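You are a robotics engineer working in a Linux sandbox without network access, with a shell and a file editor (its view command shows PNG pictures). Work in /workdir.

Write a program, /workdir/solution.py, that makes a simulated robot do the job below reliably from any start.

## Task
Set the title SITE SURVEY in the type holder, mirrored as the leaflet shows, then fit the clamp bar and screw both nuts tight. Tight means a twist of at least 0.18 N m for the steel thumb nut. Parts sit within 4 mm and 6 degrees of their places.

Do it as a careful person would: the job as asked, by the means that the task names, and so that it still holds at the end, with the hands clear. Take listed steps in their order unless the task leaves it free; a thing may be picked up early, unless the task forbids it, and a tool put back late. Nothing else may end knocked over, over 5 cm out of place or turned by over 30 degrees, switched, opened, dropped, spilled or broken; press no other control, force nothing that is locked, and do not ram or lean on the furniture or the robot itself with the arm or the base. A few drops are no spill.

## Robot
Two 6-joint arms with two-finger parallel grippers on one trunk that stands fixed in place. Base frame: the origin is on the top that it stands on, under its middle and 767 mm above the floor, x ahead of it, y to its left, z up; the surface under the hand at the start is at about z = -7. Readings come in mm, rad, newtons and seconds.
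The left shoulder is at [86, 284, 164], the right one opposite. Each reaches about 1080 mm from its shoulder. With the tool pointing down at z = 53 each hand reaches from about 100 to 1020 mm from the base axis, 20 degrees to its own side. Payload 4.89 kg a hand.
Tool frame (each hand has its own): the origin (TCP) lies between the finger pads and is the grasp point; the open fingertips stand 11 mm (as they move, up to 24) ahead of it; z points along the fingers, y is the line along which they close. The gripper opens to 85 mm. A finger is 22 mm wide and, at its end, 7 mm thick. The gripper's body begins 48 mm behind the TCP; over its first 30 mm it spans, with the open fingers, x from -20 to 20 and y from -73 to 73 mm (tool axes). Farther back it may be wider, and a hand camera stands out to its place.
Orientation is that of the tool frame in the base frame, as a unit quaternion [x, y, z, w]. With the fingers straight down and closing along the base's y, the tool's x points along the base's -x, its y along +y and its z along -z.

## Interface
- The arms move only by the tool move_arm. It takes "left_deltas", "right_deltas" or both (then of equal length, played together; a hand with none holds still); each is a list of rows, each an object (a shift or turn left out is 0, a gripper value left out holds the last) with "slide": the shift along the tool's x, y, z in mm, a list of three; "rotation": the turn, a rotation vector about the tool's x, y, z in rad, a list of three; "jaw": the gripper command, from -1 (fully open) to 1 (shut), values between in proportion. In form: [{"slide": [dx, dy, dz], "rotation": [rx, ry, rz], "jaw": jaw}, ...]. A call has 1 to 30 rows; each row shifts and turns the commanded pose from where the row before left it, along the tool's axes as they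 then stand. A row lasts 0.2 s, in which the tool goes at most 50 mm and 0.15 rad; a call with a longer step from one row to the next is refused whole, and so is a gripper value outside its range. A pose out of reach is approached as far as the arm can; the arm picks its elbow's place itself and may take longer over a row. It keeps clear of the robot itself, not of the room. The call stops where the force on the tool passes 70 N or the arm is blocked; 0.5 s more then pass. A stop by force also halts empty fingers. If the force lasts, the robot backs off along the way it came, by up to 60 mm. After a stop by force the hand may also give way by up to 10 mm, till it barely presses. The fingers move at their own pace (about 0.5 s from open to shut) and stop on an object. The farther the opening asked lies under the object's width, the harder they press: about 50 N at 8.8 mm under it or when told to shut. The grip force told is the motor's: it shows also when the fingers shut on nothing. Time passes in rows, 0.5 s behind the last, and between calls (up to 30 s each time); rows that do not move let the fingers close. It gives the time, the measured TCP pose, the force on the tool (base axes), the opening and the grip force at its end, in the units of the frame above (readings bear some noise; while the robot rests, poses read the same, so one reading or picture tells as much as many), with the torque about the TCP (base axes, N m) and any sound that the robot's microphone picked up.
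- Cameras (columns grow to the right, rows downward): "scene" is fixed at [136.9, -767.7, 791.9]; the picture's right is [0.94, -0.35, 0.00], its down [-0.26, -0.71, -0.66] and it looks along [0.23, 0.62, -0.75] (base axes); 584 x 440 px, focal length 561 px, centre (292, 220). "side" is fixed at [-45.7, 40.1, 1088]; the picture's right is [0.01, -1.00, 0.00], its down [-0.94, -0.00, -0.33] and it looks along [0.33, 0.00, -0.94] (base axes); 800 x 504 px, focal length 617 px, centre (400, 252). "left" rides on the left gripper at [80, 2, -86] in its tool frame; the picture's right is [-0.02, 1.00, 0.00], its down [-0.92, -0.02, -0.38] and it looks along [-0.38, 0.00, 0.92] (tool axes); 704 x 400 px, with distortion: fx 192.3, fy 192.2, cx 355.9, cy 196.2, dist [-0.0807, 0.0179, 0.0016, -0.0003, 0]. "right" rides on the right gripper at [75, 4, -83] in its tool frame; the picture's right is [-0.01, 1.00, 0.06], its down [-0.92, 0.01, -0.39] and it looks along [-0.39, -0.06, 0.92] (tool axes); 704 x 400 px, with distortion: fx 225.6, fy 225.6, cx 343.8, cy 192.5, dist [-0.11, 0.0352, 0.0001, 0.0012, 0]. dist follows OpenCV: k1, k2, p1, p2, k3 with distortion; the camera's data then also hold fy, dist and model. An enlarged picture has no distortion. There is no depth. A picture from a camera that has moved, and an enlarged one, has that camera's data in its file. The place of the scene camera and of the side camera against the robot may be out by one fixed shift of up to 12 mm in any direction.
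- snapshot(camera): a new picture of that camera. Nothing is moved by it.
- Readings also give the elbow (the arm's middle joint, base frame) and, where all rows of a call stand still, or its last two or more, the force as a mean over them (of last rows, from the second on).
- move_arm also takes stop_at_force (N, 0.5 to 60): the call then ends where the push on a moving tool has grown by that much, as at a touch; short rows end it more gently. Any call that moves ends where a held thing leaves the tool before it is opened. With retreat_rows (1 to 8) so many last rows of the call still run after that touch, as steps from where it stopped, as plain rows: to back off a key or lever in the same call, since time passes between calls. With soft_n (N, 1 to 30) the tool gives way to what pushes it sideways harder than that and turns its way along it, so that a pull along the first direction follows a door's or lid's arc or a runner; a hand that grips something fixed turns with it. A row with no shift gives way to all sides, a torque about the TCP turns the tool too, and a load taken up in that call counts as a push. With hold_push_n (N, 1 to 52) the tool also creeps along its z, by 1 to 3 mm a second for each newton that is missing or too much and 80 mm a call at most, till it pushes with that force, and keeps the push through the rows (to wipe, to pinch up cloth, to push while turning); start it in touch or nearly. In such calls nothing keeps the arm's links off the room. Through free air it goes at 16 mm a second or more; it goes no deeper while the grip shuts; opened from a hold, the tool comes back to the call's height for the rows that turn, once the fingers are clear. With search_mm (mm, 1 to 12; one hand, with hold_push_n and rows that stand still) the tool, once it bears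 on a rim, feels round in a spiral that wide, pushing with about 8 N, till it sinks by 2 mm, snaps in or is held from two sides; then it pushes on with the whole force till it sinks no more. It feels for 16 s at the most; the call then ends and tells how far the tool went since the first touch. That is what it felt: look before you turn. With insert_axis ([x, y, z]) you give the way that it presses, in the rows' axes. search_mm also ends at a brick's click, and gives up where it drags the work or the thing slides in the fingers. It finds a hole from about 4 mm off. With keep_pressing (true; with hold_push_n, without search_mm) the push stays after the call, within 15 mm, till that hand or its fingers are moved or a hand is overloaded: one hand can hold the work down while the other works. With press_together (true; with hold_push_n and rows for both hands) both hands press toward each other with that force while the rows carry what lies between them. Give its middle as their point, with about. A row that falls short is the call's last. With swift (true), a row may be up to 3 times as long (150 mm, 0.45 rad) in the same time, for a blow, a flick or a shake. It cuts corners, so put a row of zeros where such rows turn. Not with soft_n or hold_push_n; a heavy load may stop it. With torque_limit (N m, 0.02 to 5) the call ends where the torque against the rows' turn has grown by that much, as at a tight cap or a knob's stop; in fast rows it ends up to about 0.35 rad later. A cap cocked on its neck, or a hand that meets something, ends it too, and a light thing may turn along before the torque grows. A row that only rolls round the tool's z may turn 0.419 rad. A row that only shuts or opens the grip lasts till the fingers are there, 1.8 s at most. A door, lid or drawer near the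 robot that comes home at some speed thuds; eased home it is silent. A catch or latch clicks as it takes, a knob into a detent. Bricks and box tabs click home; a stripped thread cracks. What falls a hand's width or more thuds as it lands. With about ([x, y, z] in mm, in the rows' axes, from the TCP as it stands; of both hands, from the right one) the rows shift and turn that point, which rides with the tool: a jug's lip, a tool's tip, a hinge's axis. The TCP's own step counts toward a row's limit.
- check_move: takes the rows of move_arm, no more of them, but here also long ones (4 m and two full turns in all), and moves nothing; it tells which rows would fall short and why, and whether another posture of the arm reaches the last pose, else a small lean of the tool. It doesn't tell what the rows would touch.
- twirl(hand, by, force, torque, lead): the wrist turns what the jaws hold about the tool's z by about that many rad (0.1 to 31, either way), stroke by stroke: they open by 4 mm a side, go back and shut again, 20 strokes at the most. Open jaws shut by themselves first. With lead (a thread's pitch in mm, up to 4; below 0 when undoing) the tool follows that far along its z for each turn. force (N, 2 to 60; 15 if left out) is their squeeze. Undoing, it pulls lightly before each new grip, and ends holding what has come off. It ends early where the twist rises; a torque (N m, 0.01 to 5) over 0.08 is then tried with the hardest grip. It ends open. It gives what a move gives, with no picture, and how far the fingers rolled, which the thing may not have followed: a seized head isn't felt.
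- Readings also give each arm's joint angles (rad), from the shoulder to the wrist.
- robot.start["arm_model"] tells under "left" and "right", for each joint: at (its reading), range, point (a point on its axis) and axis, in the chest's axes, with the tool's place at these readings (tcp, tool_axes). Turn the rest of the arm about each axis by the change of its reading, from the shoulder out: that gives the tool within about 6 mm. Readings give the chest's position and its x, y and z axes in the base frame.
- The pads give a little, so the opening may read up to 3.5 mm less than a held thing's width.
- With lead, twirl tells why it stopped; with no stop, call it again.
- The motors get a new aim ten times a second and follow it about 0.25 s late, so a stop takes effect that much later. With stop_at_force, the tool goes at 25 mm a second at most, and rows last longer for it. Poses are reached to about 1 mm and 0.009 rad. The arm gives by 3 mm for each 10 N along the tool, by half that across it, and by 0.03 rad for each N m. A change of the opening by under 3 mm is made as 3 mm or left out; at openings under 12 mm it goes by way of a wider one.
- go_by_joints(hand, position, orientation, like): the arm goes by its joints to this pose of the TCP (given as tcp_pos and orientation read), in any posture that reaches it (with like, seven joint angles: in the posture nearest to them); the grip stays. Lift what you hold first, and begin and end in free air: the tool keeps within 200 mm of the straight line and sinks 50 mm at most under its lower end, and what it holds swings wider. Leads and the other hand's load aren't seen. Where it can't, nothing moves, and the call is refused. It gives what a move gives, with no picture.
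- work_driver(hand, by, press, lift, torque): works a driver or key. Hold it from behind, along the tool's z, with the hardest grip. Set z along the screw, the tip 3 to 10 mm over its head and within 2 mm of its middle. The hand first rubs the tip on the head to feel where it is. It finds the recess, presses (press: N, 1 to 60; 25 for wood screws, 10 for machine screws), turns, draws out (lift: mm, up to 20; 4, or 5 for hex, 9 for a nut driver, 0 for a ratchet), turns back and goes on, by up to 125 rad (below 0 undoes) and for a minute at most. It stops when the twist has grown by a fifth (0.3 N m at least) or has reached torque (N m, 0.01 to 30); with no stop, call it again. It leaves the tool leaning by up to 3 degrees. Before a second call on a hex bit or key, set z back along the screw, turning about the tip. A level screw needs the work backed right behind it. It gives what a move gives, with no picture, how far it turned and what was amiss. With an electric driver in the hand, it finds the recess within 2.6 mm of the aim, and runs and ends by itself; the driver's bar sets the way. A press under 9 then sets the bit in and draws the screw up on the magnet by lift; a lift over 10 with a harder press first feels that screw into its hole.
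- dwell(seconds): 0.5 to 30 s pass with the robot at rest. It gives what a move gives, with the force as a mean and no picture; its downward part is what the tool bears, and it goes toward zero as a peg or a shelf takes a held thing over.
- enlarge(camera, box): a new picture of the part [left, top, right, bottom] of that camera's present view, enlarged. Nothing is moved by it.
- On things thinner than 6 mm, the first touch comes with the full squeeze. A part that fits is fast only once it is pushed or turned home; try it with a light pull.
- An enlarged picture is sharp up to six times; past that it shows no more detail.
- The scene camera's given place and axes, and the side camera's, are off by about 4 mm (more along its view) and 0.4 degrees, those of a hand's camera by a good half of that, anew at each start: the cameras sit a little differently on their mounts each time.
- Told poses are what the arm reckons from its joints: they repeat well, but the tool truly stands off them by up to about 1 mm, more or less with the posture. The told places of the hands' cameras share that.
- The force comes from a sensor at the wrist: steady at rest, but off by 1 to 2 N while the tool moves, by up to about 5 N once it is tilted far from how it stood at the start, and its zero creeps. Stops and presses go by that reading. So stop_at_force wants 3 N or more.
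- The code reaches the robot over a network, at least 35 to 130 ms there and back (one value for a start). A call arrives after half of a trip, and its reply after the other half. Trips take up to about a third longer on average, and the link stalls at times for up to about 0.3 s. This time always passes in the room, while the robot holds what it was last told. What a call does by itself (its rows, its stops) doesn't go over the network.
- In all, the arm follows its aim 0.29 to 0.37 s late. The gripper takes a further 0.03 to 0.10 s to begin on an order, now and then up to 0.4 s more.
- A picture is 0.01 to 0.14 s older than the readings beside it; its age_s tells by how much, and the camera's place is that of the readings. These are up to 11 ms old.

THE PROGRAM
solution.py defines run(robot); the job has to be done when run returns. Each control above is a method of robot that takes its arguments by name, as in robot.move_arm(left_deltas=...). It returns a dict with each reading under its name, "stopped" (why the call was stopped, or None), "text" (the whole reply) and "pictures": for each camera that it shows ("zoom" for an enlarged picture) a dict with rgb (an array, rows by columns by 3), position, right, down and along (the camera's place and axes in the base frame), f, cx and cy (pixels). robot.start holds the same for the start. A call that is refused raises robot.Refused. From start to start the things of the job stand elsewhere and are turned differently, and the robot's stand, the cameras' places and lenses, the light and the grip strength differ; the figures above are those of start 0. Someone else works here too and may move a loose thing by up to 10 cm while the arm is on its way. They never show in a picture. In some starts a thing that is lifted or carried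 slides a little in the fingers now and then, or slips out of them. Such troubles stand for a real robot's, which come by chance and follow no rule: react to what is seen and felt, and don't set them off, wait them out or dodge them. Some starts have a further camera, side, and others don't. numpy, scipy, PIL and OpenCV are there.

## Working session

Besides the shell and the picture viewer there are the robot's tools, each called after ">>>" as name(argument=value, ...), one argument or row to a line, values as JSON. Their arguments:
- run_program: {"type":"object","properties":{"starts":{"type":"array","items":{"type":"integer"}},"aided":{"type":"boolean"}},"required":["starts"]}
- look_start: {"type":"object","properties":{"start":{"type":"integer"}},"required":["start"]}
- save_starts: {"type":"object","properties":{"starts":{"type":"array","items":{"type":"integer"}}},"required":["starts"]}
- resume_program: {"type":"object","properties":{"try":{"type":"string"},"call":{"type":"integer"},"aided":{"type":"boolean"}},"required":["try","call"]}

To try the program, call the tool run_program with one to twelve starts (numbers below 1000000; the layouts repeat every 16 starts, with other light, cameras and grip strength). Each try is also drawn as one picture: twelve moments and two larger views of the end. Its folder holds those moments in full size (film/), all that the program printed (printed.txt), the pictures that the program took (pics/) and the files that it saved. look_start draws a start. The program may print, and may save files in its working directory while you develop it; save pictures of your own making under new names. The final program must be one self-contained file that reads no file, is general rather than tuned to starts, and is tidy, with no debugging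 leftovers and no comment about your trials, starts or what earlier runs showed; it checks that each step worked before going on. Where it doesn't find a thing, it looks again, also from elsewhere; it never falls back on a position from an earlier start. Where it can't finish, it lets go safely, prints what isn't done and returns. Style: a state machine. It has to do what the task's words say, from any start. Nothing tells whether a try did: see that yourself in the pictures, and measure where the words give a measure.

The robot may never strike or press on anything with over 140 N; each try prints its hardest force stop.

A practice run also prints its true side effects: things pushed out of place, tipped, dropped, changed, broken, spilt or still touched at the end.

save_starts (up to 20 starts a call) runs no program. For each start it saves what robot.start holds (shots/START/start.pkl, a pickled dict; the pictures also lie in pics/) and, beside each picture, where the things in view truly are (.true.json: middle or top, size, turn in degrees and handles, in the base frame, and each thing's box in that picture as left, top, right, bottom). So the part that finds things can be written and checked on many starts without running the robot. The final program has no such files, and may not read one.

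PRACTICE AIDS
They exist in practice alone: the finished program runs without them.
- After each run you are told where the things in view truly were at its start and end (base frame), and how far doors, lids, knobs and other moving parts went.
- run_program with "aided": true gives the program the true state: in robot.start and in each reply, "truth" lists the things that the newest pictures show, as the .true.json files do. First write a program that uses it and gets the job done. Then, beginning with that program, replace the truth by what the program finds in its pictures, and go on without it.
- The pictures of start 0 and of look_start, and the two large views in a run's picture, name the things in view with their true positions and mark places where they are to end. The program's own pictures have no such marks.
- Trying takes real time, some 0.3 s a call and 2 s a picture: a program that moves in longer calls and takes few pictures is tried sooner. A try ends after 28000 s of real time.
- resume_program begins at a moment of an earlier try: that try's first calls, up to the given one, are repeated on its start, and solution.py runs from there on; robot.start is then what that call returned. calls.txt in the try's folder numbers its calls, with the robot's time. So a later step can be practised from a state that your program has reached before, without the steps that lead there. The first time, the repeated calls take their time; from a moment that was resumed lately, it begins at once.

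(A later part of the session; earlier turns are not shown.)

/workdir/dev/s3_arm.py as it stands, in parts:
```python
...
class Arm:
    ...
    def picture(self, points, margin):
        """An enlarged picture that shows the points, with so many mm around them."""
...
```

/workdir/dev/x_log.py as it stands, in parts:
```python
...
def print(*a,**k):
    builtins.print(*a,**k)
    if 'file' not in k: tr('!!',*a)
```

```bash
cd /workdir/dev; cat s6_job.py; cat x_log.py build.sh
```

```text
# ---------------------------------------------------------------- the job

TORQUE, PITCH, MOST_TURNS = 0.28, 1.0, 10
MOST_SETBACKS, MOST_SURVEYS, MOST_PICKS = 14, 7, 16


class State(Enum):
    PREPARE = auto()
    SURVEY = auto()
    CHOOSE = auto()
    PICK = auto()
    PUT_DOWN = auto()
    SET_PIECE = auto()
    FIT_BAR = auto()
    PLACE_NUT = auto()
    START_NUT = auto()
    TIGHTEN = auto()
    VERIFY = auto()
    RECOVER = auto()
    RECHECK = auto()
    REVIEW = auto()
    GIVE_UP = auto()
    LEAVE = auto()
    END = auto()


class Job:
    """The state machine. Each state is a method that returns the next state or raises a Setback.

    part is the part in work as it was last known on the desk; load is the same part in the
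    tool's frame while the fingers hold it. tally counts what has been tried for the present seat.
    """

    def __init__(self, robot):
        self.bench = Bench(robot)
        self.part = self.load = self.grasp = self.free_force = None
        self.tally = Counter()
        self.surveys = 0
        self.shaken = False
        self.amiss = []

    def run(self):
        state = State.PREPARE
        while state is not State.END:
            self.tally[state] += 1
            try:
                state = getattr(self, state.name.lower())()
            except Setback as setback:
                print(f"{state.name}: {setback}.")
                state = self.after_setback(state)
        undone = self.amiss + [name for name, _ in SEATS[self.bench.seated:]]
        print("Not in place: " + ", ".join(map(words_for, undone)) if undone else "The title is set and clamped.")

    def after_setback(self, state):
        self.tally["setbacks"] += 1
        self.shaken = True
        if state is State.LEAVE:
            return State.END
        if state in (State.GIVE_UP, State.REVIEW):
            return State.LEAVE
        if self.tally["setbacks"] > MOST_SETBACKS:
            return State.GIVE_UP
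        return State.PREPARE if state is State.PREPARE else State.RECOVER

    @property
    def arm(self):
        return self.bench.arm

    @property
    def seat(self):
        return self.bench.seat(self.bench.seated)

    @property
    def carried(self):
        return self.load.at(self.arm.pose @ self.load.pose)

    def over_seat(self, x, y, z):
        """The tool's pose that holds the load so far from its seat, along the holder's axes."""
        return self.seat.pose @ Pose(pos=(x, y, z)) @ self.load.pose.inverse()

    def off_seat(self, part):
        return self.seat.pose.inverse()(part.pose.pos)

    def sits(self, part):
        """Whether the part lies in the present seat."""
        off = np.abs(self.off_seat(part))
        angle = min(degrees_between(alike.pose.rot, self.seat.pose.rot) for alike in variants(part))
        if part.name == "nut":
            angle = degrees_between(part.up, Z)
        return np.all(off < (2.6, 1.6, 1.6)) and angle < 4

    def on_stud(self, part):
        off = self.off_seat(part)
        return part.name == "nut" and np.hypot(*off[:2]) < 2 and off[2] < 7 and degrees_between(part.up, Z) < 5

    def release(self):
        """Lets go of the load and backs the hand off."""
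        self.part, self.load = levelled(self.carried), None
        self.arm.grip(self.grasp.width + 9)
        self.back_off()

    def back_off(self):
        """Draws the hand away along its fingers, or else straight up."""
        for way in (-self.arm.pose.rot[:, 2], Z):
            with suppress(Setback):
                return self.arm.move(self.arm.pose.shifted(HOVER * way), step=15)

    # -------------------------------- finding the parts

    def prepare(self):
        """Draws both hands back level, under whatever hangs over the desk, and parks them."""
        self.bench.arms.reverse()
        for arm in self.bench.arms:
            arm.move(arm.pose.shifted(X * min(0.0, 400 - arm.pose.pos[0])), arm.park, opening=OPEN)
        return State.SURVEY

    def survey(self):
        """Maps the desk and looks for what is missing, each time from other stations and farther out."""
        bench = self.bench
        if self.tally[State.SURVEY] > MOST_SURVEYS:
            return State.GIVE_UP
        self.surveys += 1
        bench.scan(shift=(-30, 0, 30)[self.surveys % 3])
        margin = 50 * (self.tally[State.SURVEY] - 1)
        if bench.holder is None:
            bench.find_holder(margin)
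        if bench.holder:
            bench.find_parts(margin)
        return State.CHOOSE

    def choose(self):
        bench = self.bench
        if bench.holder and bench.seated == len(SEATS):
            return State.REVIEW
        parts = [part for part in bench.loose if bench.holder and part.name == self.seat.name]
        if not parts or self.tally[State.PICK] > 5 * self.tally[State.SURVEY] + 4:
            return State.SURVEY
        placed = [part for part in parts if self.sits(part) or self.on_stud(part)]
        self.part = placed[0] if placed else parts[0 if self.tally["setbacks"] % 4 == 3 else -1]
        if self.part.name != "nut" and self.sits(self.part):
            bench.loose.remove(self.part)
            return self.next_seat()
        return State.PICK if self.tally[State.PICK] < MOST_PICKS else State.GIVE_UP

    def next_seat(self):
        self.bench.seated += 1
        self.bench.failed_poses.clear()
        self.tally.clear()
        self.part = None
        return State.CHOOSE

    # -------------------------------- handling

    def pick(self):
        bench, part = self.bench, self.part
        grasp = self.grasp = bench.plan_grasp(part)
        arm = bench.use(grasp.arm)
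        bench.travel(grasp.tool.backed(HOVER), grasp.opening)

        views = bench.pictures_of(grasp.part)
        up = np.abs(grasp.part.up)
        others = [thing for thing in bench.things_near(part.middle, 130) if thing is not part]
        seen = track(grasp.part, views, (*2 * (1 - up), *2 * up), 4 * (1 - up), 3 * up, others)
        if not sure_of(seen, views):
            raise Setback(f"the {words_for(part.name)} is not where it was")

        tool = seen.pose @ grasp.hold
        bench.failed_poses.append(tool)
        self.reach_down(tool, seen.corners[:, 2].max())
        arm.grip(grasp.width - 12)
        if not self.has_load():
            raise Setback(f"the fingers did not close on the {words_for(part.name)}")
        bench.loose.remove(part)
        self.load = replace(seen.at(arm.pose.inverse() @ seen.pose), views=())
        if grasp.rest is None and self.on_stud(seen):
            return State.TIGHTEN
        arm.move(arm.pose.shifted(HOVER * Z), step=15)
        bench.failed_poses.pop()
        if grasp.rest is not None:
            return State.PUT_DOWN
        return {"bar": State.FIT_BAR, "nut": State.PLACE_NUT}.get(part.name, State.SET_PIECE)

    def reach_down(self, tool, top):
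        """Brings the open fingers down beside a part; for a mere shift it will do if they get under its top."""
        arm, grasp = self.arm, self.grasp
        arm.move(tool.backed(25))
        free = arm.force
        with suppress(Contact):
            arm.move(tool, step=5, stop_at_force=7)
            if arm.force[2] < free[2] + 3:
                tip, tolerance = tip_ahead(grasp.width) * Z, 0.5 if grasp.rest is None else 1.5
                return arm.settle(tool, tool.backed(2.5), tip[None], tolerance, tries=5)
        if grasp.rest is None or arm.bodies(arm.pose, arm.gap)[0].corners[:, 2].min() > top - 3.5:
            raise Setback("the fingers met something on their way down")
        arm.move(arm.pose.shifted(2 * Z))

    def has_load(self):
        return -3.5 < self.arm.gap - self.grasp.width < 2.0

    def see_load(self, views):
        """Measures how the load sits in the fingers; returns whether it is still as it was taken."""
        taken, tool, axes = self.carried, self.arm.pose, np.abs(self.load.pose.rot)
        seen = refit(taken, views, (*(1.6, 1.1, 0.4) @ axes, *(1.0, 2.0, 1.0) @ axes))
        lenience = max(0, self.tally[State.PUT_DOWN] - 1)
        shift = abs((seen.middle - taken.middle) @ tool.rot[:, 0])
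        firm = seen.score > 0.76 - 0.04 * lenience and shift < 1.3 + 0.25 * lenience
        if not firm:
            slid = taken.at(taken.pose.shifted(-4 * Z))
            angles = (0, 20, 5) if taken.name == "bar" else (0, 28, 0)
            seen = best_of([seen, locate(slid, views, (7, 1, 8) @ axes, angles @ axes)])
        if not (self.has_load() and sure_of(seen, views)):
            raise Setback(f"the {words_for(seen.name)} does not show in the fingers")
        self.load = seen.at(tool.inverse() @ seen.pose)
        return firm

    def retake(self):
        print(f"The {words_for(self.load.name)} sits badly in the fingers and is taken anew.")
        return State.PUT_DOWN

    def put_down(self):
        """Stands the load on a clear patch of the desk, to take it anew."""
        bench, arm = self.bench, self.arm
        tool = bench.plan_rest(self.load, Z if self.grasp.rest is None else self.grasp.rest)
        bench.travel(tool.shifted(HOVER * Z), load=self.load)
        placed = self.load.at(tool @ self.load.pose)
        with suppress(Setback):
            self.see_load(bench.pictures_of(self.carried))
        if not self.has_load():
            raise Setback(f"the {words_for(self.load.name)} has left the fingers")
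        bench.failed_poses.append(arm.pose)
        placed = placed.turned(swing(nearest_rest(arm, self.load, placed.up), placed.up))
        tool = placed.pose @ self.load.pose.inverse()
        arm.move(tool.shifted(16 * Z), step=5, stop_at_force=7)
        if not arm.touch(tool.shifted(-10 * Z), force=4):
            raise Setback(f"the {words_for(self.load.name)} does not meet the desk")
        bench.failed_poses.pop()
        self.release()
        bench.loose.append(self.part)
        return State.RECHECK

    def set_piece(self):
        """Lowers the piece short of the fence and of its neighbour, then slides it up to both."""
        bench, arm = self.bench, self.arm
        station = self.over_seat(0, 0, HOVER) @ Pose(pos=-40 * X)
        bench.travel(station if bench.seat_cost(arm, station) < 3 else self.over_seat(0, 0, 75), load=self.load)
        bench.track_holder([arm.picture(self.seat.middle, 55)], self.carried)
        arm.move(self.over_seat(-3, -1.3, 36))
        if not self.see_load([arm.picture(self.carried.middle, 24)]):
            return self.retake()
        if arm.bodies(self.over_seat(0, 0, 0), self.grasp.width)[0].distance(bench.obstacles().points).min() < 0.2:
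            return self.retake()

        above_stop = (FENCE_TOP - FLOOR) * self.load.scale + 2
        short = -0.2 if bench.seated == len(TITLE) - 1 else -2.5
        arm.move(self.over_seat(-3, -1.3, 28), self.over_seat(-3, -1.3, above_stop + 3),
                 self.over_seat(short, -1.3, above_stop), step=5, stop_at_force=9)
        arm.move(self.over_seat(short, -1.3, 6.5), self.over_seat(short, 0.3, 5.5), self.over_seat(short, 0.3, 1.2),
                 step=2, stop_at_force=9)
        for push in (0.6, 1.2, 1.8):
            if arm.touch(self.over_seat(push, 0, 0.6), force=9) or self.off_seat(self.carried)[0] > 0.1:
                break
        if self.off_seat(self.carried)[2] > 2.2:
            raise Setback(f"the {words_for(self.load.name)} does not go down into the channel")
        self.release()
        return State.VERIFY

    def fit_bar(self):
        """Lowers the bar past the tops of the letters, then lines it up with the studs and slips it on."""
        bench, arm = self.bench, self.arm
        bench.travel(self.over_seat(0, 0, 42), load=self.load)
        views = [arm.picture(np.vstack([body.world([[60 * end, 0, 0], [128 * end, 25, 0], [128 * end, -25, 0]])
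                                        for body in (self.carried, bench.holder)]), 8) for end in (-1, 1)]
        self.see_load(views)
        bench.track_holder(views, self.carried)
        stud_height = (STUD_TOP - LEDGE) * self.load.scale
        run_up, above = (self.over_seat(0, y, stud_height + 2.5) for y in (-3, -0.1))
        arm.move(run_up.shifted(12 * Z), run_up, above, step=5, stop_at_force=9)
        arm.settle(above, run_up, self.load.world(STUDS * (1, 0, 0)), 0.4, tries=12)
        arm.touch(self.over_seat(0, 0, -0.5), force=9)
        if 2.5 < self.off_seat(self.carried)[2] < stud_height + 2:
            with suppress(Contact):
                arm.play([{}] * 3, hold_push_n=8, search_mm=2)
        if self.off_seat(self.carried)[2] > 2.5:
            raise Setback("the clamp bar does not go over the studs")
        self.release()
        return State.VERIFY

    def plan_strokes(self):
        cost, rot, stroke = self.bench.strokes(self.arm, self.seat.pose(self.grasp.hold.pos))
        if cost == np.inf:
            raise Setback("there is no room to turn the hand")
        return rot, stroke

    def place_nut(self):
        """Sets the nut on the top of its stud."""
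        bench, arm = self.bench, self.arm
        rot, _ = self.plan_strokes()

        def above_stud(height):
            top = bench.holder.world(np.r_[SEATS[bench.seated][1][:2], STUD_TOP])
            return Pose(rot, top + height * Z - rot @ self.load.pose.pos)

        bench.travel(above_stud(28), load=self.load)
        views = [arm.picture([self.carried.middle, self.seat.middle], 35)]
        firm = self.see_load(views)
        if not firm or np.hypot(*self.load.pose.pos[:2]) > 1.1 or degrees_between(self.load.up, -Z) > 3:
            return self.retake()
        bench.track_holder(views, self.carried)
        self.free_force = arm.force
        with suppress(Contact):
            arm.move(above_stud(2.5), step=5, stop_at_force=9)
            arm.settle(above_stud(2.5), above_stud(5), self.load.pose.pos[None], 0.4, tries=6)
            arm.touch(above_stud(-6), force=3.5)
        if not -4.5 < arm.pose.pos[2] - above_stud(0).pos[2] < 8:
            raise Setback("the thumb nut does not meet the stud")
        return State.START_NUT

    def start_nut(self):
        """Turns the nut into the thread under a light push, and tries it with a light pull."""
        arm = self.arm
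        _, stroke = self.plan_strokes()
        with suppress(Contact):
            arm.move(arm.pose @ Pose(turn(Z, stroke)), hold_push_n=5)
        arm.play([{"slide": [0, 0, -2.5]}] * 2)
        pull = self.free_force[2] - arm.force[2]
        arm.play([{"slide": [0, 0, 3.5]}])
        if pull < 2:
            raise Setback("the thumb nut has not caught the thread")
        return State.TIGHTEN

    def tighten(self):
        """Runs the nut down stroke by stroke, till the wrist feels the torque."""
        arm = self.arm
        self.part, self.load = self.carried, None
        rot, stroke = self.plan_strokes()
        home = Pose(rot, self.seat.pose(self.grasp.hold.pos))
        height = min(arm.pose.pos[2] - home.pos[2], (STUD_TOP - LEDGE - BAR_THICKNESS) * self.part.scale)
        for turned in range(0, 360 * MOST_TURNS, stroke):
            arm.grip(self.grasp.width + 8)
            arm.move(home.shifted(max(0.0, height - PITCH * turned / 360) * Z))
            reply = arm.call("twirl", hand=arm.name, by=float(np.radians(stroke)), lead=PITCH, torque=TORQUE)
            if reply["stopped"]:
                break
        self.back_off()
        if "torque" not in (reply["stopped"] or ""):
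            raise Setback(f"the thumb nut did not come tight ({reply['stopped']})")
        return State.VERIFY

    def verify(self):
        """Checks by sight that the part sits in its seat."""
        bench = self.bench
        self.part = self.seat
        bench.track_holder(bench.pictures_of(self.seat, 30), self.seat)
        seat = self.seat
        views = bench.pictures_of(seat)
        seen = track(seat, views, (2, 2, 0.3, 0.5, 0.5, 1), (4, 4, 0), (0, 0, 4), bench.things_near(seat.middle, 130))
        if not (sure_of(seen, views) and self.sits(seen)):
            raise Setback(f"the {words_for(seat.name)} does not show in its seat")
        return self.next_seat()

    # -------------------------------- setbacks, and the end

    def recover(self):
        """Frees the hand; a part that it still holds is put down."""
        arm = self.arm
        if self.load and not self.has_load():
            fallen = self.carried
            self.part, self.load = fallen.at(fallen.pose.shifted(Z * (self.bench.desk - fallen.pose.pos[2]))), None
        if self.load:
            rise = self.bench.desk + HOVER + 10 - self.carried.corners[:, 2].min()
            arm.move(arm.pose.shifted(max(rise, 5) * Z), step=15)
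            return State.PUT_DOWN
        if self.grasp and arm.gap < OPEN - 5:
            arm.grip(max(arm.gap + 4, self.grasp.opening))
        if arm.pose.pos[2] < self.bench.desk + 75:
            self.back_off()
        return State.RECHECK

    def recheck(self):
        """Looks anew at the part in work and at the holder; what is not found is left to a survey."""
        bench, part = self.bench, self.part
        if part and bench.holder:
            bench.inspect(part)
        self.part = None
        if self.shaken and bench.holder:
            bench.inspect_holder(bench.holder)
        self.shaken = False
        return State.CHOOSE

    def review(self):
        """Looks the finished work over once more."""
        bench = self.bench
        views = bench.views_along(bench.holder) + [bench.look(bench.holder.middle, 55, [])]
        bench.track_holder(views)
        parts = bench.seated_parts()
        for part in parts:
            others = [bench.holder, *(other for other in parts if other is not part)]
            nearest = sorted(views, key=lambda view: np.linalg.norm(view.tool.pos - part.middle))[:3]
            seen = best_of([track(part, [view], (2, 1, 0.3, 1, 1, 1), (3, 3, 0), (0, 0, 0), others) for view in nearest])
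            if seen.score < 0.45:
                self.amiss.append(part.name)
        return State.LEAVE

    def give_up(self):
        if self.load and self.has_load():
            self.put_down()
        return State.LEAVE

    def leave(self):
        if self.load and self.has_load():
            drop = self.carried.corners[:, 2].min() - self.bench.desk
            self.arm.touch(self.arm.pose.shifted(-(drop + 3) * Z), force=4)
            self.release()
        self.bench.travel(self.arm.park, OPEN)
        return State.END


def run(robot):
    Job(robot).run()


# ---- dev logging
import pickle,time,os,sys
np.set_printoptions(precision=2,suppress=True,linewidth=200)
def pe(p): return np.r_[p.pos,np.degrees(rotvec(p.rot))].round(2)
_F=open('trace.txt','w');_J=[];_N=[0];os.makedirs('v',exist_ok=True)
def tr(*a):
    t=_J[0].arm.readings['time'] if _J else 0
    print('%6.1f'%t,*[('%.2f'%x if isinstance(x,float) else x) for x in a],file=_F,flush=True)
def ids(views): return [v.n for v in views]
def desc(b): return None if b is None else f"{b.name!r} at {b.middle.round(1)} yaw {heading(b.pose.rot[:,0]):.1f} up {b.up.round(2)} sc {b.scale:.3f} score {b.score:.2f}"
def wrapf(owner,name,after):
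    f=owner[name] if isinstance(owner,dict) else getattr(owner,name)
    def g(*a,**k):
        r=f(*a,**k);after(r,*a,**k);return r
    if isinstance(owner,dict): owner[name]=g
    else: setattr(owner,name,g)
def _pic(v,arm,*a):
    v.n=_N[0];_N[0]+=1
    pickle.dump(dict(pic=dict(rgb=cv2.imencode('.png',v.rgb)[1],f=v.f,cx=v.centre[0]+.5,cy=v.centre[1]+.5),tool=(v.tool.rot,v.tool.pos),mount=(arm.mount.rot,arm.mount.pos),gap=arm.gap,arm=arm.name,truth=arm.readings.get('truth')),open(f'v/{v.n}.pkl','wb'))
wrapf(Arm,'picture',_pic)
_C=[0]
def _call(r,arm,control,**k):
    _C[0]+=1
    extra=[l for l in r['text'].split('\n') if not l.startswith(('left_','right_','chest','time','left j','right j','every row','truth'))]
    if extra and control!='enlarge': tr('  call',_C[0],control,' | '.join(extra)[:230])
wrapf(Arm,'call',_call)
def _follow(r,arm,path,opening=None,**k): tr('    mv',arm.name[0],len(path)-1,arm.pose.pos.round(1),*(['top',round(max(p.pos[2] for p in path))] if _J[0].load and len(path)>8 else []),'err',pe(path[-1].inverse()@arm.pose),'F',arm.force,*(['off',_J[0].off_seat(_J[0].carried)] if _J[0].load and _J[0].bench.holder else []))
wrapf(Arm,'follow',_follow)
wrapf(Arm,'touch',lambda r,arm,goal,force:tr('  touch',r,arm.pose.pos-goal.pos,arm.force))
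wrapf(Arm,'grip',lambda r,arm,o:tr('    grip',float(o),arm.gap))
_K=[0]
def pack(b): return (b.name,len(b.shape.prisms),b.pose.rot,b.pose.pos,b.scale,b.score)
def keep(kind,r,body,views,args,others):
    _K[0]+=1;pickle.dump((kind,pack(r),body and pack(body),ids(views),args,[pack(o) for o in others]),open(f'v/fit{_K[0]}.pkl','wb'));return f'#{_K[0]}'
G=globals()
wrapf(G,'true_mount',lambda r,*a:tr('  cal',float(r[1])))
wrapf(G,'identify',lambda r,V,m,s,o:tr('  identify',keep('identify',r,None,V,(m,s),o),ids(V),desc(r),float(likeness(r,V))))
wrapf(G,'locate',lambda r,b,V,sp,an,others=(),growth=0:tr('   locate',keep('locate',r,b,V,(sp,an),others),ids(V),desc(r),pe(b.pose.inverse()@r.pose)))
wrapf(G,'track',lambda r,b,V,sl,sp,an,others=():tr('  track',keep('track',r,b,V,(sl,sp,an),others),ids(V),repr(r.name),float(r.score),pe(b.pose.inverse()@r.pose),*([float(likeness(r,V))] if r.name in WIDTHS else [])))
wrapf(G,'refit',lambda r,b,V,sl,others=():tr('   refit',keep('refit',r,b,V,(sl,),others),ids(V),repr(r.name),float(r.score),pe(b.pose.inverse()@r.pose)) if sys._getframe(2).f_code.co_name!='track' else 0)
wrapf(Job,'see_load',lambda r,j,V:tr('  load firm',bool(r),j.load.middle.round(1),'tilt',float(degrees_between(j.load.pose.rot,j.grasp.hold.rot.T))))
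wrapf(Job,'after_setback',lambda r,j,s:tr('  at',j.arm.name,j.arm.pose.pos.round(),'lean',round(degrees_between(j.arm.pose.rot[:,2],-Z)),'roll',round(j.arm.roll(j.arm.pose)),'gap',j.arm.gap,'F',j.arm.force,*(['off',j.off_seat(j.carried)] if j.load and j.bench.holder else [])))
wrapf(Bench,'likeliest',lambda r,*a:tr('  leads',r and r[0].name,[(*b.middle.round().astype(int).tolist(),round(float(b.scale),2),round(float(b.score),2)) for b in r[:4]]))
wrapf(Bench,'plan_grasp',lambda g,b,p:tr('  grasp',desc(p),g.arm.name,'rest',g.rest,'lean',round(degrees_between(g.tool.rot[:,2],-Z)),'roll',round(g.arm.roll(g.tool)),'play',round(g.opening-g.width),'room',float(b.obstacles([t for t in b.things() if t is not p]).room(g.arm,g.tool,g.opening)),'rough',float(roughness(g))))
def _state(name):
    f=getattr(Job,name)
    def g(self):
        tr(name.upper(),self.bench.seated,'call',_C[0],'cpu',round(time.process_time()));return f(self)
    setattr(Job,name,g)
for _s in State:
    if _s is not State.END: _state(_s.name.lower())
wrapf(Job,'__init__',lambda r,j,robot:_J.append(j))
import builtins
def print(*a,**k):
    builtins.print(*a,**k)
    if 'file' not in k: tr('!!',*a)
#!/bin/bash
cd /workdir/dev; cat s[0-9]*_*.py "$@" > ../solution.py
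```

```bash
cd /workdir; ls runs/022_start25 runs/022_start25/film | head -40; cat dev/mont.py; cat runs/022_start25/printed.txt
```

```text
runs/022_start25:
calls.txt
film
film.png
pics
printed.txt
solution.py
trace.txt
v

runs/022_start25/film:
00_0s.png
01_61s.png
02_136s.png
03_217s.png
04_306s.png
05_435s.png
06_601s.png
07_824s.png
08_1072s.png
09_1328s.png
10_1560s.png
11_1803s.png
import cv2,sys,numpy as np
# mont.py out cols width files...
out,cols,w=sys.argv[1],int(sys.argv[2]),int(sys.argv[3])
ims=[]
for f in sys.argv[4:]:
    im=cv2.imread(f)
    im=cv2.resize(im,(w,int(im.shape[0]*w/im.shape[1])),interpolation=cv2.INTER_AREA)
    cv2.putText(im,f.split('/')[-1][:-4],(3,14),0,.45,(0,0,255),1)
    ims.append(im)
h=max(i.shape[0] for i in ims)
ims=[np.pad(i,((0,h-i.shape[0]),(0,0),(0,0))) for i in ims]
while len(ims)%cols: ims.append(ims[0]*0)
cv2.imwrite(out,np.vstack([np.hstack(ims[i:i+cols]) for i in range(0,len(ims),cols)]))
PICK: the left arm stopped: stopped in row 4 (left hand): the held thing left the tool; the commanded pose is now the measured one.
SET_PIECE: the left arm stopped: stopped in row 8 (left hand): the held thing left the tool; the commanded pose is now the measured one.
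The letter R sits badly in the fingers and is taken anew.
PICK: the left arm stopped: stopped in row 3 (left hand): the held thing left the tool; the commanded pose is now the measured one.
SET_PIECE: the left arm stopped: stopped in row 4 (left hand): the held thing left the tool; the commanded pose is now the measured one.
SET_PIECE: the left arm stopped: stopped in row 10 (left hand): the held thing left the tool; the commanded pose is now the measured one.
The thumb nut sits badly in the fingers and is taken anew.
The title is set and clamped.
```

View /workdir/runs/022_start25/film.png

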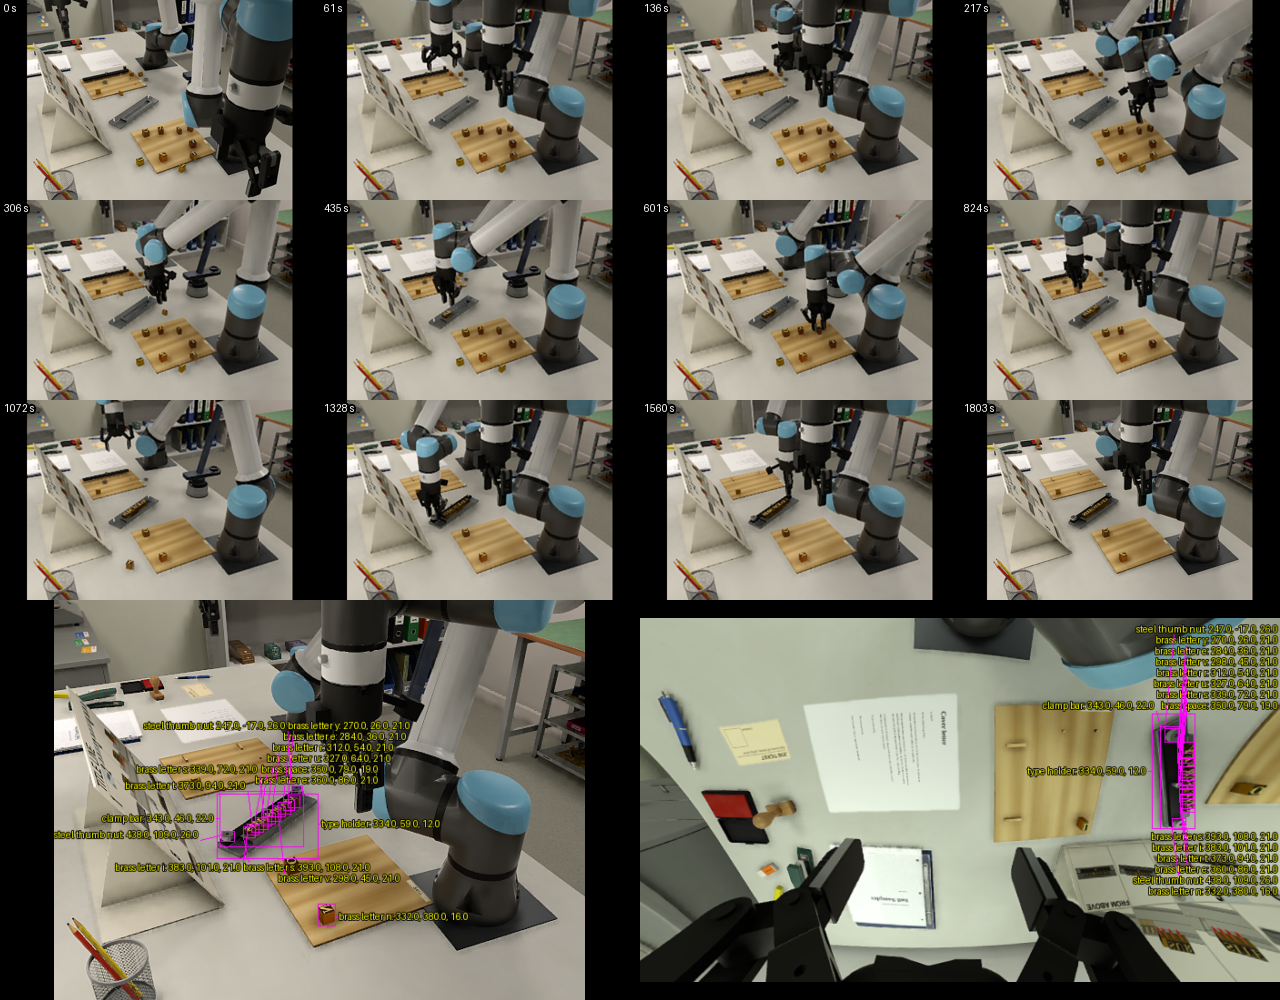

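```bash
cd /workdir; ls runs/022_start25/pics | tail -12; cat > dev/endv.py <<'E'
import sys,glob,cv2,numpy as np
# endv.py RUNPREFIX [k]: the last zoom picture(s) of each try -> pics/a.png
k=int(sys.argv[2]) if len(sys.argv)>2 else 1
ims=[]
for d in sorted(glob.glob(f'/workdir/runs/{sys.argv[1]}*')):
    fs=sorted(glob.glob(d+'/pics/*zoom*.png')+glob.glob(d+'/pics/*zoom*.jpg'),key=lambda f:int(f.split('/')[-1].split('_')[0]))
    for f in fs[-k:]:
        im=cv2.imread(f);im=cv2.resize(im,(704,400),interpolation=cv2.INTER_AREA)
        cv2.putText(im,d.split('/')[-1],(3,18),0,.6,(0,0,255),2);ims.append(im)
c=2 if len(ims)<=8 else 3
while len(ims)%c: ims.append(ims[0]*0)
cv2.imwrite('/workdir/pics/a.png',np.vstack([np.hstack(ims[i:i+c]) for i in range(0,len(ims),c)]))
E
python3 dev/endv.py 022
```

```text
988_zoom.json
988_zoom.png
991_zoom.json
991_zoom.png
992_zoom.json
992_zoom.png
995_zoom.json
995_zoom.png
996_zoom.json
996_zoom.png
999_zoom.json
999_zoom.png
```

View /workdir/pics/a.png

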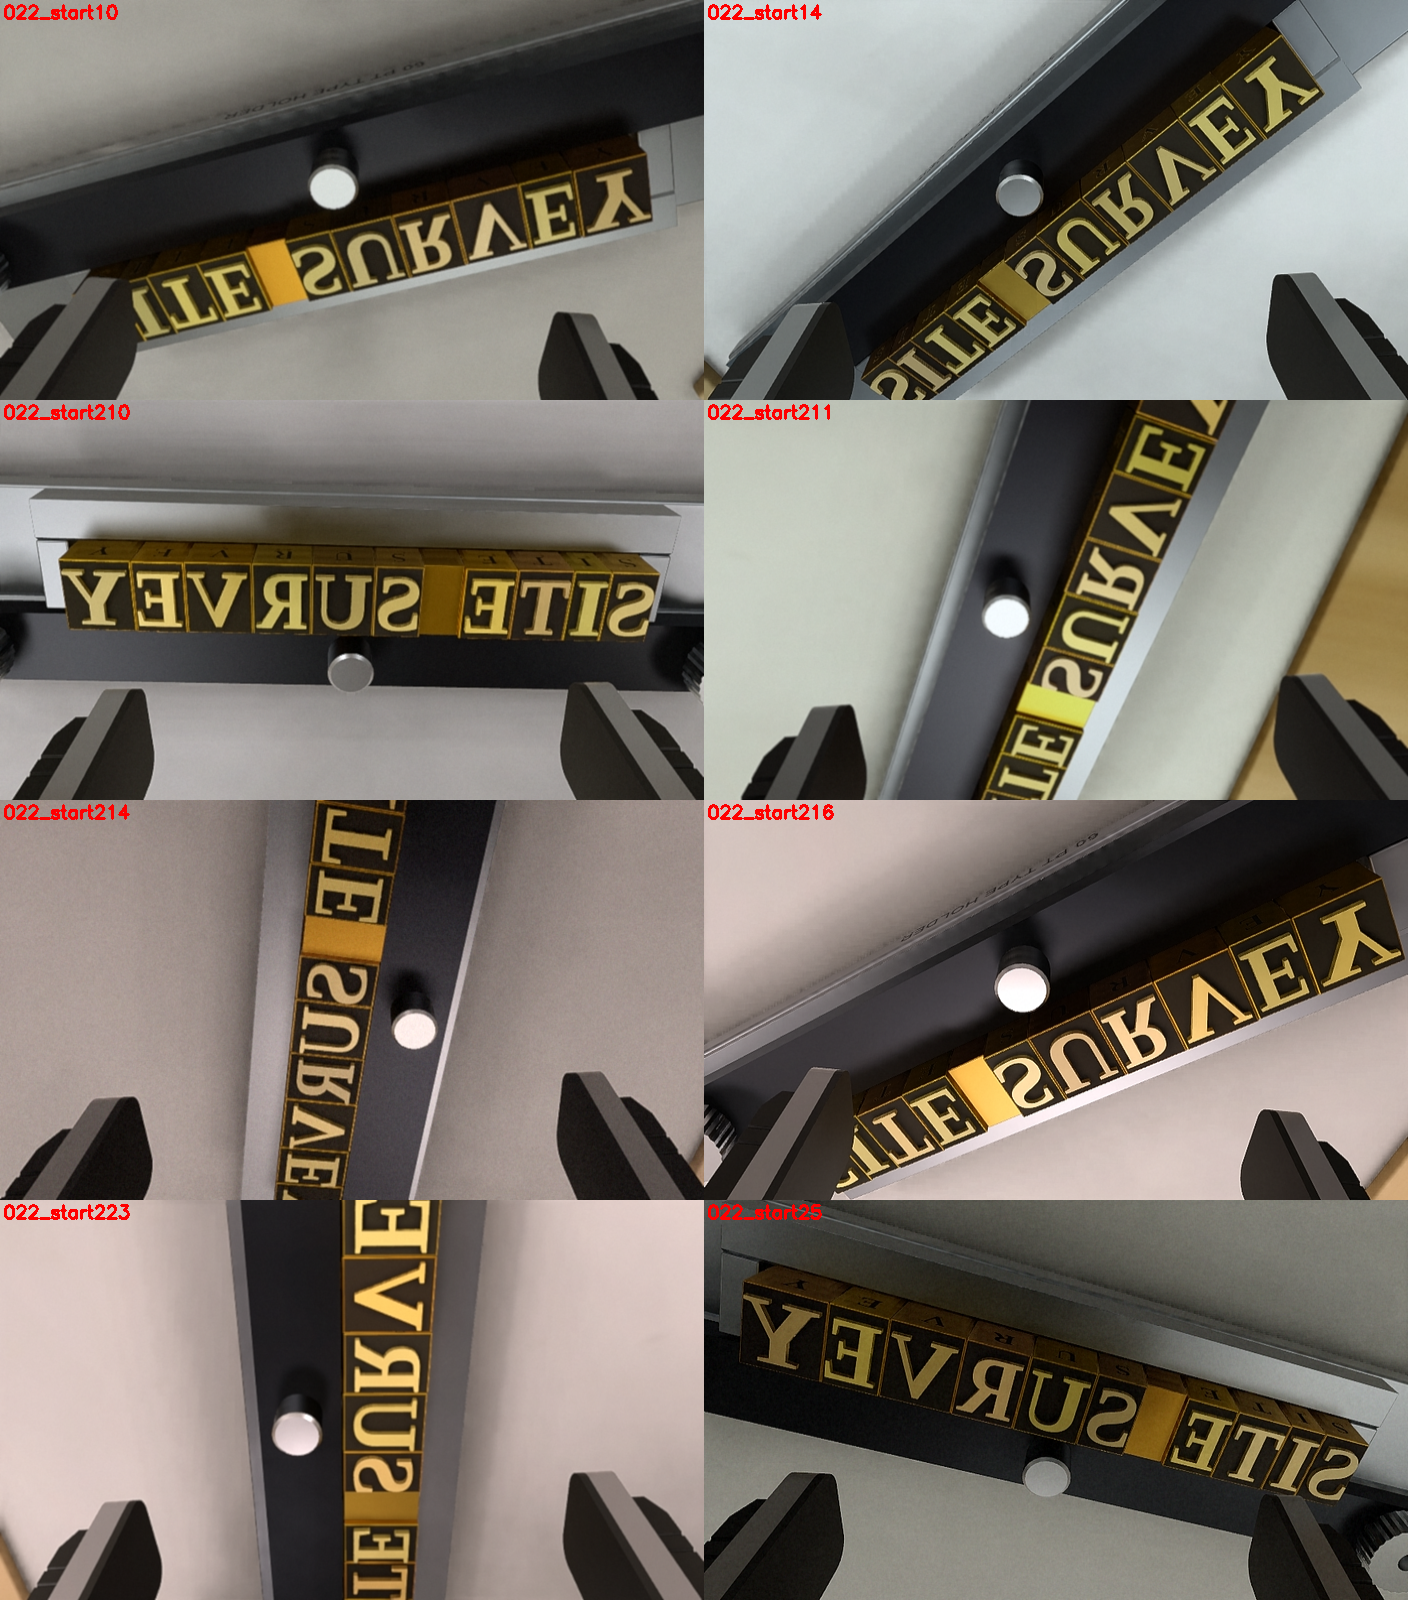

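```bash
cd /workdir; grep -n twirl runs/022_start210/calls.txt | tail -32 | cut -c1-170; tail -5 runs/022_start210/calls.txt | cut -c1-200; for r in runs/022*; do tail -1 $r/calls.txt | cut -c1-40; done; grep -h "twirl" runs/022_start210/trace.txt | tail -3
```

```text
607:607 874.7 s twirl
610:610 888.4 s twirl
613:613 901.4 s twirl
616:616 914.8 s twirl
619:619 928.0 s twirl
622:622 942.1 s twirl
625:625 955.2 s twirl
628:628 968.5 s twirl
631:631 981.9 s twirl
634:634 995.3 s twirl
637:637 1008.9 s twirl
640:640 1022.3 s twirl
643:643 1035.9 s twirl
646:646 1049.0 s twirl
649:649 1068.7 s twirl
675:675 1113.0 s twirl
678:678 1126.0 s twirl
681:681 1139.1 s twirl
684:684 1152.8 s twirl
687:687 1166.2 s twirl
690:690 1179.8 s twirl
693:693 1193.1 s twirl
696:696 1206.9 s twirl
699:699 1220.3 s twirl
702:702 1233.6 s twirl
705:705 1247.0 s twirl
708:708 1260.2 s twirl
711:711 1273.5 s twirl
714:714 1286.6 s twirl
717:717 1300.5 s twirl
720:720 1313.9 s twirl
723:723 1333.7 s twirl
740 1351.3 s check_move
741 1352.5 s move_arm
742 1352.5 s enlarge
743 1357.5 s check_move
744 1360.8 s move_arm
782 1409.3 s move_arm
826 1319.7 s move_arm
744 1360.8 s move_arm
737 1169.1 s move_arm
890 1403.2 s move_arm
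1034 1688.0 s move_arm
741 1257.9 s move_arm
1241 1802.6 s move_arm
1300.5   call 717 twirl fingers rolled: 2.269 | strokes: 2
1313.9   call 720 twirl fingers rolled: 2.269 | strokes: 2
1333.7   call 723 twirl fingers rolled: 1.431 | strokes: 3 | stopped: the twist at the wrist rose to the torque asked for
```

```bash
cd /workdir; cp solution.py dev/solution_022.py; cat > solution.py <<'E'
import numpy as np
from scipy.spatial.transform import Rotation as R
def run(robot):
    s=robot.start
    h='left' if s['left_tcp_pos'][2]<s['right_tcp_pos'][2] else 'right'
    def mv(rows,**k):
        r=robot.move_arm(**{h+'_deltas':rows},**k)
        x=R.from_quat(r[h+'_orientation']).as_matrix()[:,0]
        print(round(r['time'],1),'yaw %.4f'%np.arctan2(x[1],x[0]),'T',r[h+'_ft_torque'],'F',r[h+'_force'],r[h+'_finger_gap'],r['stopped'])
        return r
    print(s['text'])
    mv([{}]*3)
    mv([{'jaw':1},{},{},{}])
    for i in range(14):
        mv([{'rotation':[0,0,-0.015]},{},{}])
    for i in range(3):
        mv([{'rotation':[0,0,-0.1]},{},{}])
    for i in range(30):
        mv([{'rotation':[0,0,0.03]},{},{}])
E
```

```text
(no output)
```

>>> resume_program(
  try="022_start210",
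  call=723,
)

```text
start 210: the program ran to its end; ended at 1401 s after 49 calls; force stops 0; side effects: th nut2 is still touched; picture: runs/023_start210/film.png
truly, at the start (base frame, mm): type holder middle [369.0, -101.0, 7.0], turned 176.0 degrees; brass letter s middle [307.0, 337.0, 11.0], turned -84.0 degrees; brass letter i middle [481.0, -230.0, 11.0], turned -85.0 degrees; brass letter t middle [459.0, 241.0, 5.0], turned -43.0 degrees; brass letter e middle [290.0, 129.0, 11.0], turned 107.0 degrees; brass space middle [393.0, -200.0, 9.0], turned 51.0 degrees; brass letter s middle [472.0, 183.0, 5.0], turned -20.0 degrees; brass letter u middle [198.0, 89.0, 2.0], turned -129.0 degrees; brass letter r middle [188.0, -256.0, 5.0], turned -143.0 degrees; brass letter v middle [163.0, 154.0, 5.0], turned -121.0 degrees; brass letter e middle [345.0, -247.0, 11.0], turned -30.0 degrees; brass letter y middle [326.0, 198.0, 11.0], turned 79.0 degrees; clamp bar middle [346.0, -420.0, 8.0], turned 120.0 degrees; steel thumb nut middle [290.0, -215.0, 5.0], turned -40.0 degrees; steel thumb nut middle [464.0, -295.0, 5.0], turned 108.0 degrees; pencil middle [611.0, 375.0, 67.0], turned -22.0 degrees
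truly, at the end (base frame, mm): type holder middle [367.0, -102.0, 7.0], turned 176.0 degrees; brass letter s middle [296.0, -104.0, 15.0], turned 176.0 degrees; brass letter i middle [307.0, -105.0, 15.0], turned -4.0 degrees; brass letter t middle [319.0, -106.0, 15.0], turned 176.0 degrees; brass letter e middle [332.0, -107.0, 15.0], turned 176.0 degrees; brass space middle [344.0, -108.0, 14.0], turned -4.0 degrees; brass letter s middle [356.0, -109.0, 15.0], turned 176.0 degrees; brass letter u middle [370.0, -110.0, 15.0], turned 176.0 degrees; brass letter r middle [385.0, -111.0, 15.0], turned 176.0 degrees; brass letter v middle [402.0, -112.0, 15.0], turned 176.0 degrees; brass letter e middle [417.0, -113.0, 15.0], turned 176.0 degrees; brass letter y middle [432.0, -114.0, 15.0], turned 176.0 degrees; clamp bar middle [369.0, -88.0, 16.0], turned 176.0 degrees; steel thumb nut middle [262.0, -80.0, 20.0], turned -167.0 degrees; steel thumb nut middle [474.0, -95.0, 20.0], turned -20.0 degrees; brass letter l middle [446.0, -229.0, 12.0], turned -95.0 degrees
truly, parts that move: old report foot prong turns from 0 (shut) to 90 (open) degrees: 90 at the start, 90 to 90 on the way, 90 at the end
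ne
1353.1 yaw 1.6571 T [0.07, -0.2, -0.19] F [-0.9, -0.2, 0.0] 22.3 None
1354.5 yaw 1.6755 T [0.11, -0.23, -0.21] F [-1.5, -0.6, -0.1] 22.3 None
1355.8 yaw 1.6896 T [0.12, -0.21, -0.17] F [0.3, 0.0, -0.4] 22.3 None
1357.2 yaw 1.7962 T [-0.05, 0.15, -0.16] F [0.2, 0.0, 0.0] 22.3 None
1358.5 yaw 1.8946 T [0.01, 0.04, -0.15] F [1.3, 0.3, -0.4] 22.3 None
1359.9 yaw 1.9939 T [-0.01, -0.1, -0.08] F [1.2, 0.3, -0.5] 22.3 None
1361.3 yaw 1.9695 T [0.05, -0.13, 0.05] F [0.4, -0.3, -0.1] 22.3 None
1362.6 yaw 1.9406 T [0.08, -0.2, 0.08] F [-1.2, -0.3, 0.1] 22.3 None
1364.0 yaw 1.9074 T [0.03, -0.07, 0.11] F [-0.3, -0.1, -0.2] 22.0 None
1365.3 yaw 1.8818 T [0.05, 0.07, 0.11] F [-0.3, -0.6, 0.3] 22.0 None
1366.7 yaw 1.8490 T [0.09, -0.14, 0.1] F [-1.1, -0.5, 0.6] 22.0 None
1368.0 yaw 1.8246 T [0.06, -0.19, 0.17] F [-0.9, -0.1, -0.2] 22.0 None
1369.4 yaw 1.7918 T [0.08, -0.18, 0.11] F [0.5, 0.2, -0.4] 22.0 None
1370.8 yaw 1.7606 T [0.03, -0.02, 0.14] F [0.5, -0.4, -0.2] 22.0 None
1372.2 yaw 1.7321 T [-0.01, 0.09, 0.17] F [-0.3, -0.3, 0.3] 22.0 None
1373.6 yaw 1.7024 T [0.05, 0.04, 0.2] F [0.5, -0.3, -0.1] 22.0 None
1374.9 yaw 1.6740 T [0.1, -0.08, 0.15] F [0.3, -0.1, -0.4] 22.0 None
1376.3 yaw 1.6443 T [0.06, -0.14, 0.16] F [-0.3, -0.4, -0.2] 22.0 None
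1377.7 yaw 1.6132 T [0.03, -0.14, 0.24] F [-0.9, -0.3, -0.3] 22.0 None
1379.0 yaw 1.5849 T [0.04, -0.19, 0.24] F [-0.8, -0.6, 0.3] 22.0 None
1380.4 yaw 1.5552 T [0.05, -0.02, 0.2] F [0.6, 0.2, 0.2] 22.0 None
1381.8 yaw 1.5269 T [0.08, 0.16, 0.23] F [0.2, 0.1, 0.0] 22.3 None
1383.1 yaw 1.4973 T [0.07, -0.18, 0.23] F [0.4, 0.2, -0.2] 22.3 None
1384.5 yaw 1.4689 T [0.06, -0.14, 0.18] F [1.4, 0.5, -0.2] 22.3 None
1385.9 yaw 1.4335 T [0.03, 0.13, 0.25] F [0.1, -0.9, 0.2] 22.3 None
1387.2 yaw 1.4051 T [0.04, 0.08, 0.23] F [0.1, 0.2, 0.2] 22.3 None
1388.6 yaw 1.3754 T [0.12, -0.1, 0.16] F [1.0, -0.1, -0.3] 22.3 None
1390.0 yaw 1.3454 T [0.07, 0.09, 0.19] F [0.4, -0.3, 0.1] 22.3 None
1391.3 yaw 1.3154 T [0.14, -0.1, 0.2] F [-0.5, 2.5, -0.3] 22.9 None
1392.7 yaw 1.2870 T [0.12, -0.12, 0.16] F [0.4, -0.8, -0.2] 22.9 None
1394.0 yaw 1.2570 T [0.09, 0.09, 0.19] F [-0.4, -0.5, 1.0] 22.9 None
1395.4 yaw 1.2226 T [0.03, -0.14, 0.14] F [0.3, -0.2, -0.3] 22.9 None
1396.8 yaw 1.1938 T [0.02, 0.04, 0.14] F [0.3, 0.0, 0.1] 22.9 None
1398.1 yaw 1.1605 T [-0.01, -0.19, 0.12] F [-0.6, -0.2, -0.3] 22.9 None
1399.5 yaw 1.1316 T [0.09, -0.19, 0.11] F [-0.1, -0.5, -0.2] 22.3 None
1400.8 yaw 1.0983 T [0.05, 0.03, 0.13] F [-0.4, -0.6, 1.0] 22.3 None
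```

```bash
cd /workdir; cp dev/solution_022.py solution.py; head -45 runs/023_start210/printed.txt | cut -c1-200
```

```text
time: 1333.7
left_tcp_pos: [332.0, 450.1, 299.8]
left_orientation: [0.003, 1.0, 0.0, 0.003]
left_force: [0.9, -1.1, 0.1]
left_mean force: [0.93, -1.08, 0.01]
left_ft_torque: [0.18, 0.12, 0.0]
left_finger_gap: 85.2
left_grasp_force: 0.0
left_joint angles: [-0.627, -0.639, 0.0, 2.117, 1.484, 1.567, -0.634]
left_elbow: [-141.0, 265.8, 504.9]
right_tcp_pos: [474.4, -95.6, 43.3]
right_orientation: [0.735, 0.678, -0.001, -0.004]
right_force: [0.0, -0.4, -0.4]
right_mean force: [-0.03, -0.37, -0.55]
right_ft_torque: [0.07, -0.03, -0.01]
right_finger_gap: 34.1
right_grasp_force: 0.0
right_joint angles: [0.405, 0.326, 0.0, 2.044, 2.365, 1.566, 2.056]
right_elbow: [181.8, -360.0, 567.0]
chest position: [0.1, 0.1, 163.9]
chest axes: [[1.0, 0.0, 0.0], [0.0, 1.0, 0.0], [0.0, 0.0, 1.0]]
fingers rolled: 1.431
strokes: 3
stopped: the twist at the wrist rose to the torque asked for
1335.0 yaw 1.4901 T [0.05, -0.02, -0.02] F [0.0, -0.3, -0.6] 34.1 None
1336.8 yaw 1.4901 T [0.02, 0.17, 0.01] F [0.6, 0.2, -0.6] 22.0 None
1338.1 yaw 1.4958 T [0.01, 0.02, -0.16] F [-0.2, 0.0, -0.4] 22.0 None
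1339.5 yaw 1.5099 T [0.11, -0.11, -0.22] F [0.3, -0.2, -0.7] 22.0 None
1340.8 yaw 1.5255 T [0.0, 0.16, -0.19] F [-0.2, -0.2, 0.4] 22.0 None
1342.2 yaw 1.5397 T [0.03, 0.16, -0.16] F [-0.5, -0.6, 0.9] 22.0 None
1343.6 yaw 1.5566 T [0.06, 0.11, -0.27] F [0.7, -0.2, -0.5] 22.0 None
1344.9 yaw 1.5708 T [0.07, -0.16, -0.14] F [-0.9, -0.6, 0.1] 22.0 None
1346.3 yaw 1.5821 T [-0.03, 0.21, -0.16] F [-0.4, -0.1, 0.8] 22.0 None
1347.6 yaw 1.5991 T [0.0, 0.19, -0.25] F [1.3, 0.2, -0.4] 22.0 None
1349.0 yaw 1.6132 T [-0.02, 0.17, -0.19] F [0.2, 0.0, 0.0] 22.0 None
1350.4 yaw 1.6273 T [0.08, -0.1, -0.25] F [1.1, 0.4, -0.4] 22.0 None
1351.7 yaw 1.6458 T [-0.01, 0.2, -0.2] F [0.3, -0.2, 0.4] 22.3 None
1353.1 yaw 1.6571 T [0.07, -0.2, -0.19] F [-0.9, -0.2, 0.0] 22.3 None
1354.5 yaw 1.6755 T [0.11, -0.23, -0.21] F [-1.5, -0.6, -0.1] 22.3 None
1355.8 yaw 1.6896 T [0.12, -0.21, -0.17] F [0.3, 0.0, -0.4] 22.3 None
1357.2 yaw 1.7962 T [-0.05, 0.15, -0.16] F [0.2, 0.0, 0.0] 22.3 None
1358.5 yaw 1.8946 T [0.01, 0.04, -0.15] F [1.3, 0.3, -0.4] 22.3 None
1359.9 yaw 1.9939 T [-0.01, -0.1, -0.08] F [1.2, 0.3, -0.5] 22.3 None
1361.3 yaw 1.9695 T [0.05, -0.13, 0.05] F [0.4, -0.3, -0.1] 22.3 None
1362.6 yaw 1.9406 T [0.08, -0.2, 0.08] F [-1.2, -0.3, 0.1] 22.3 None
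```

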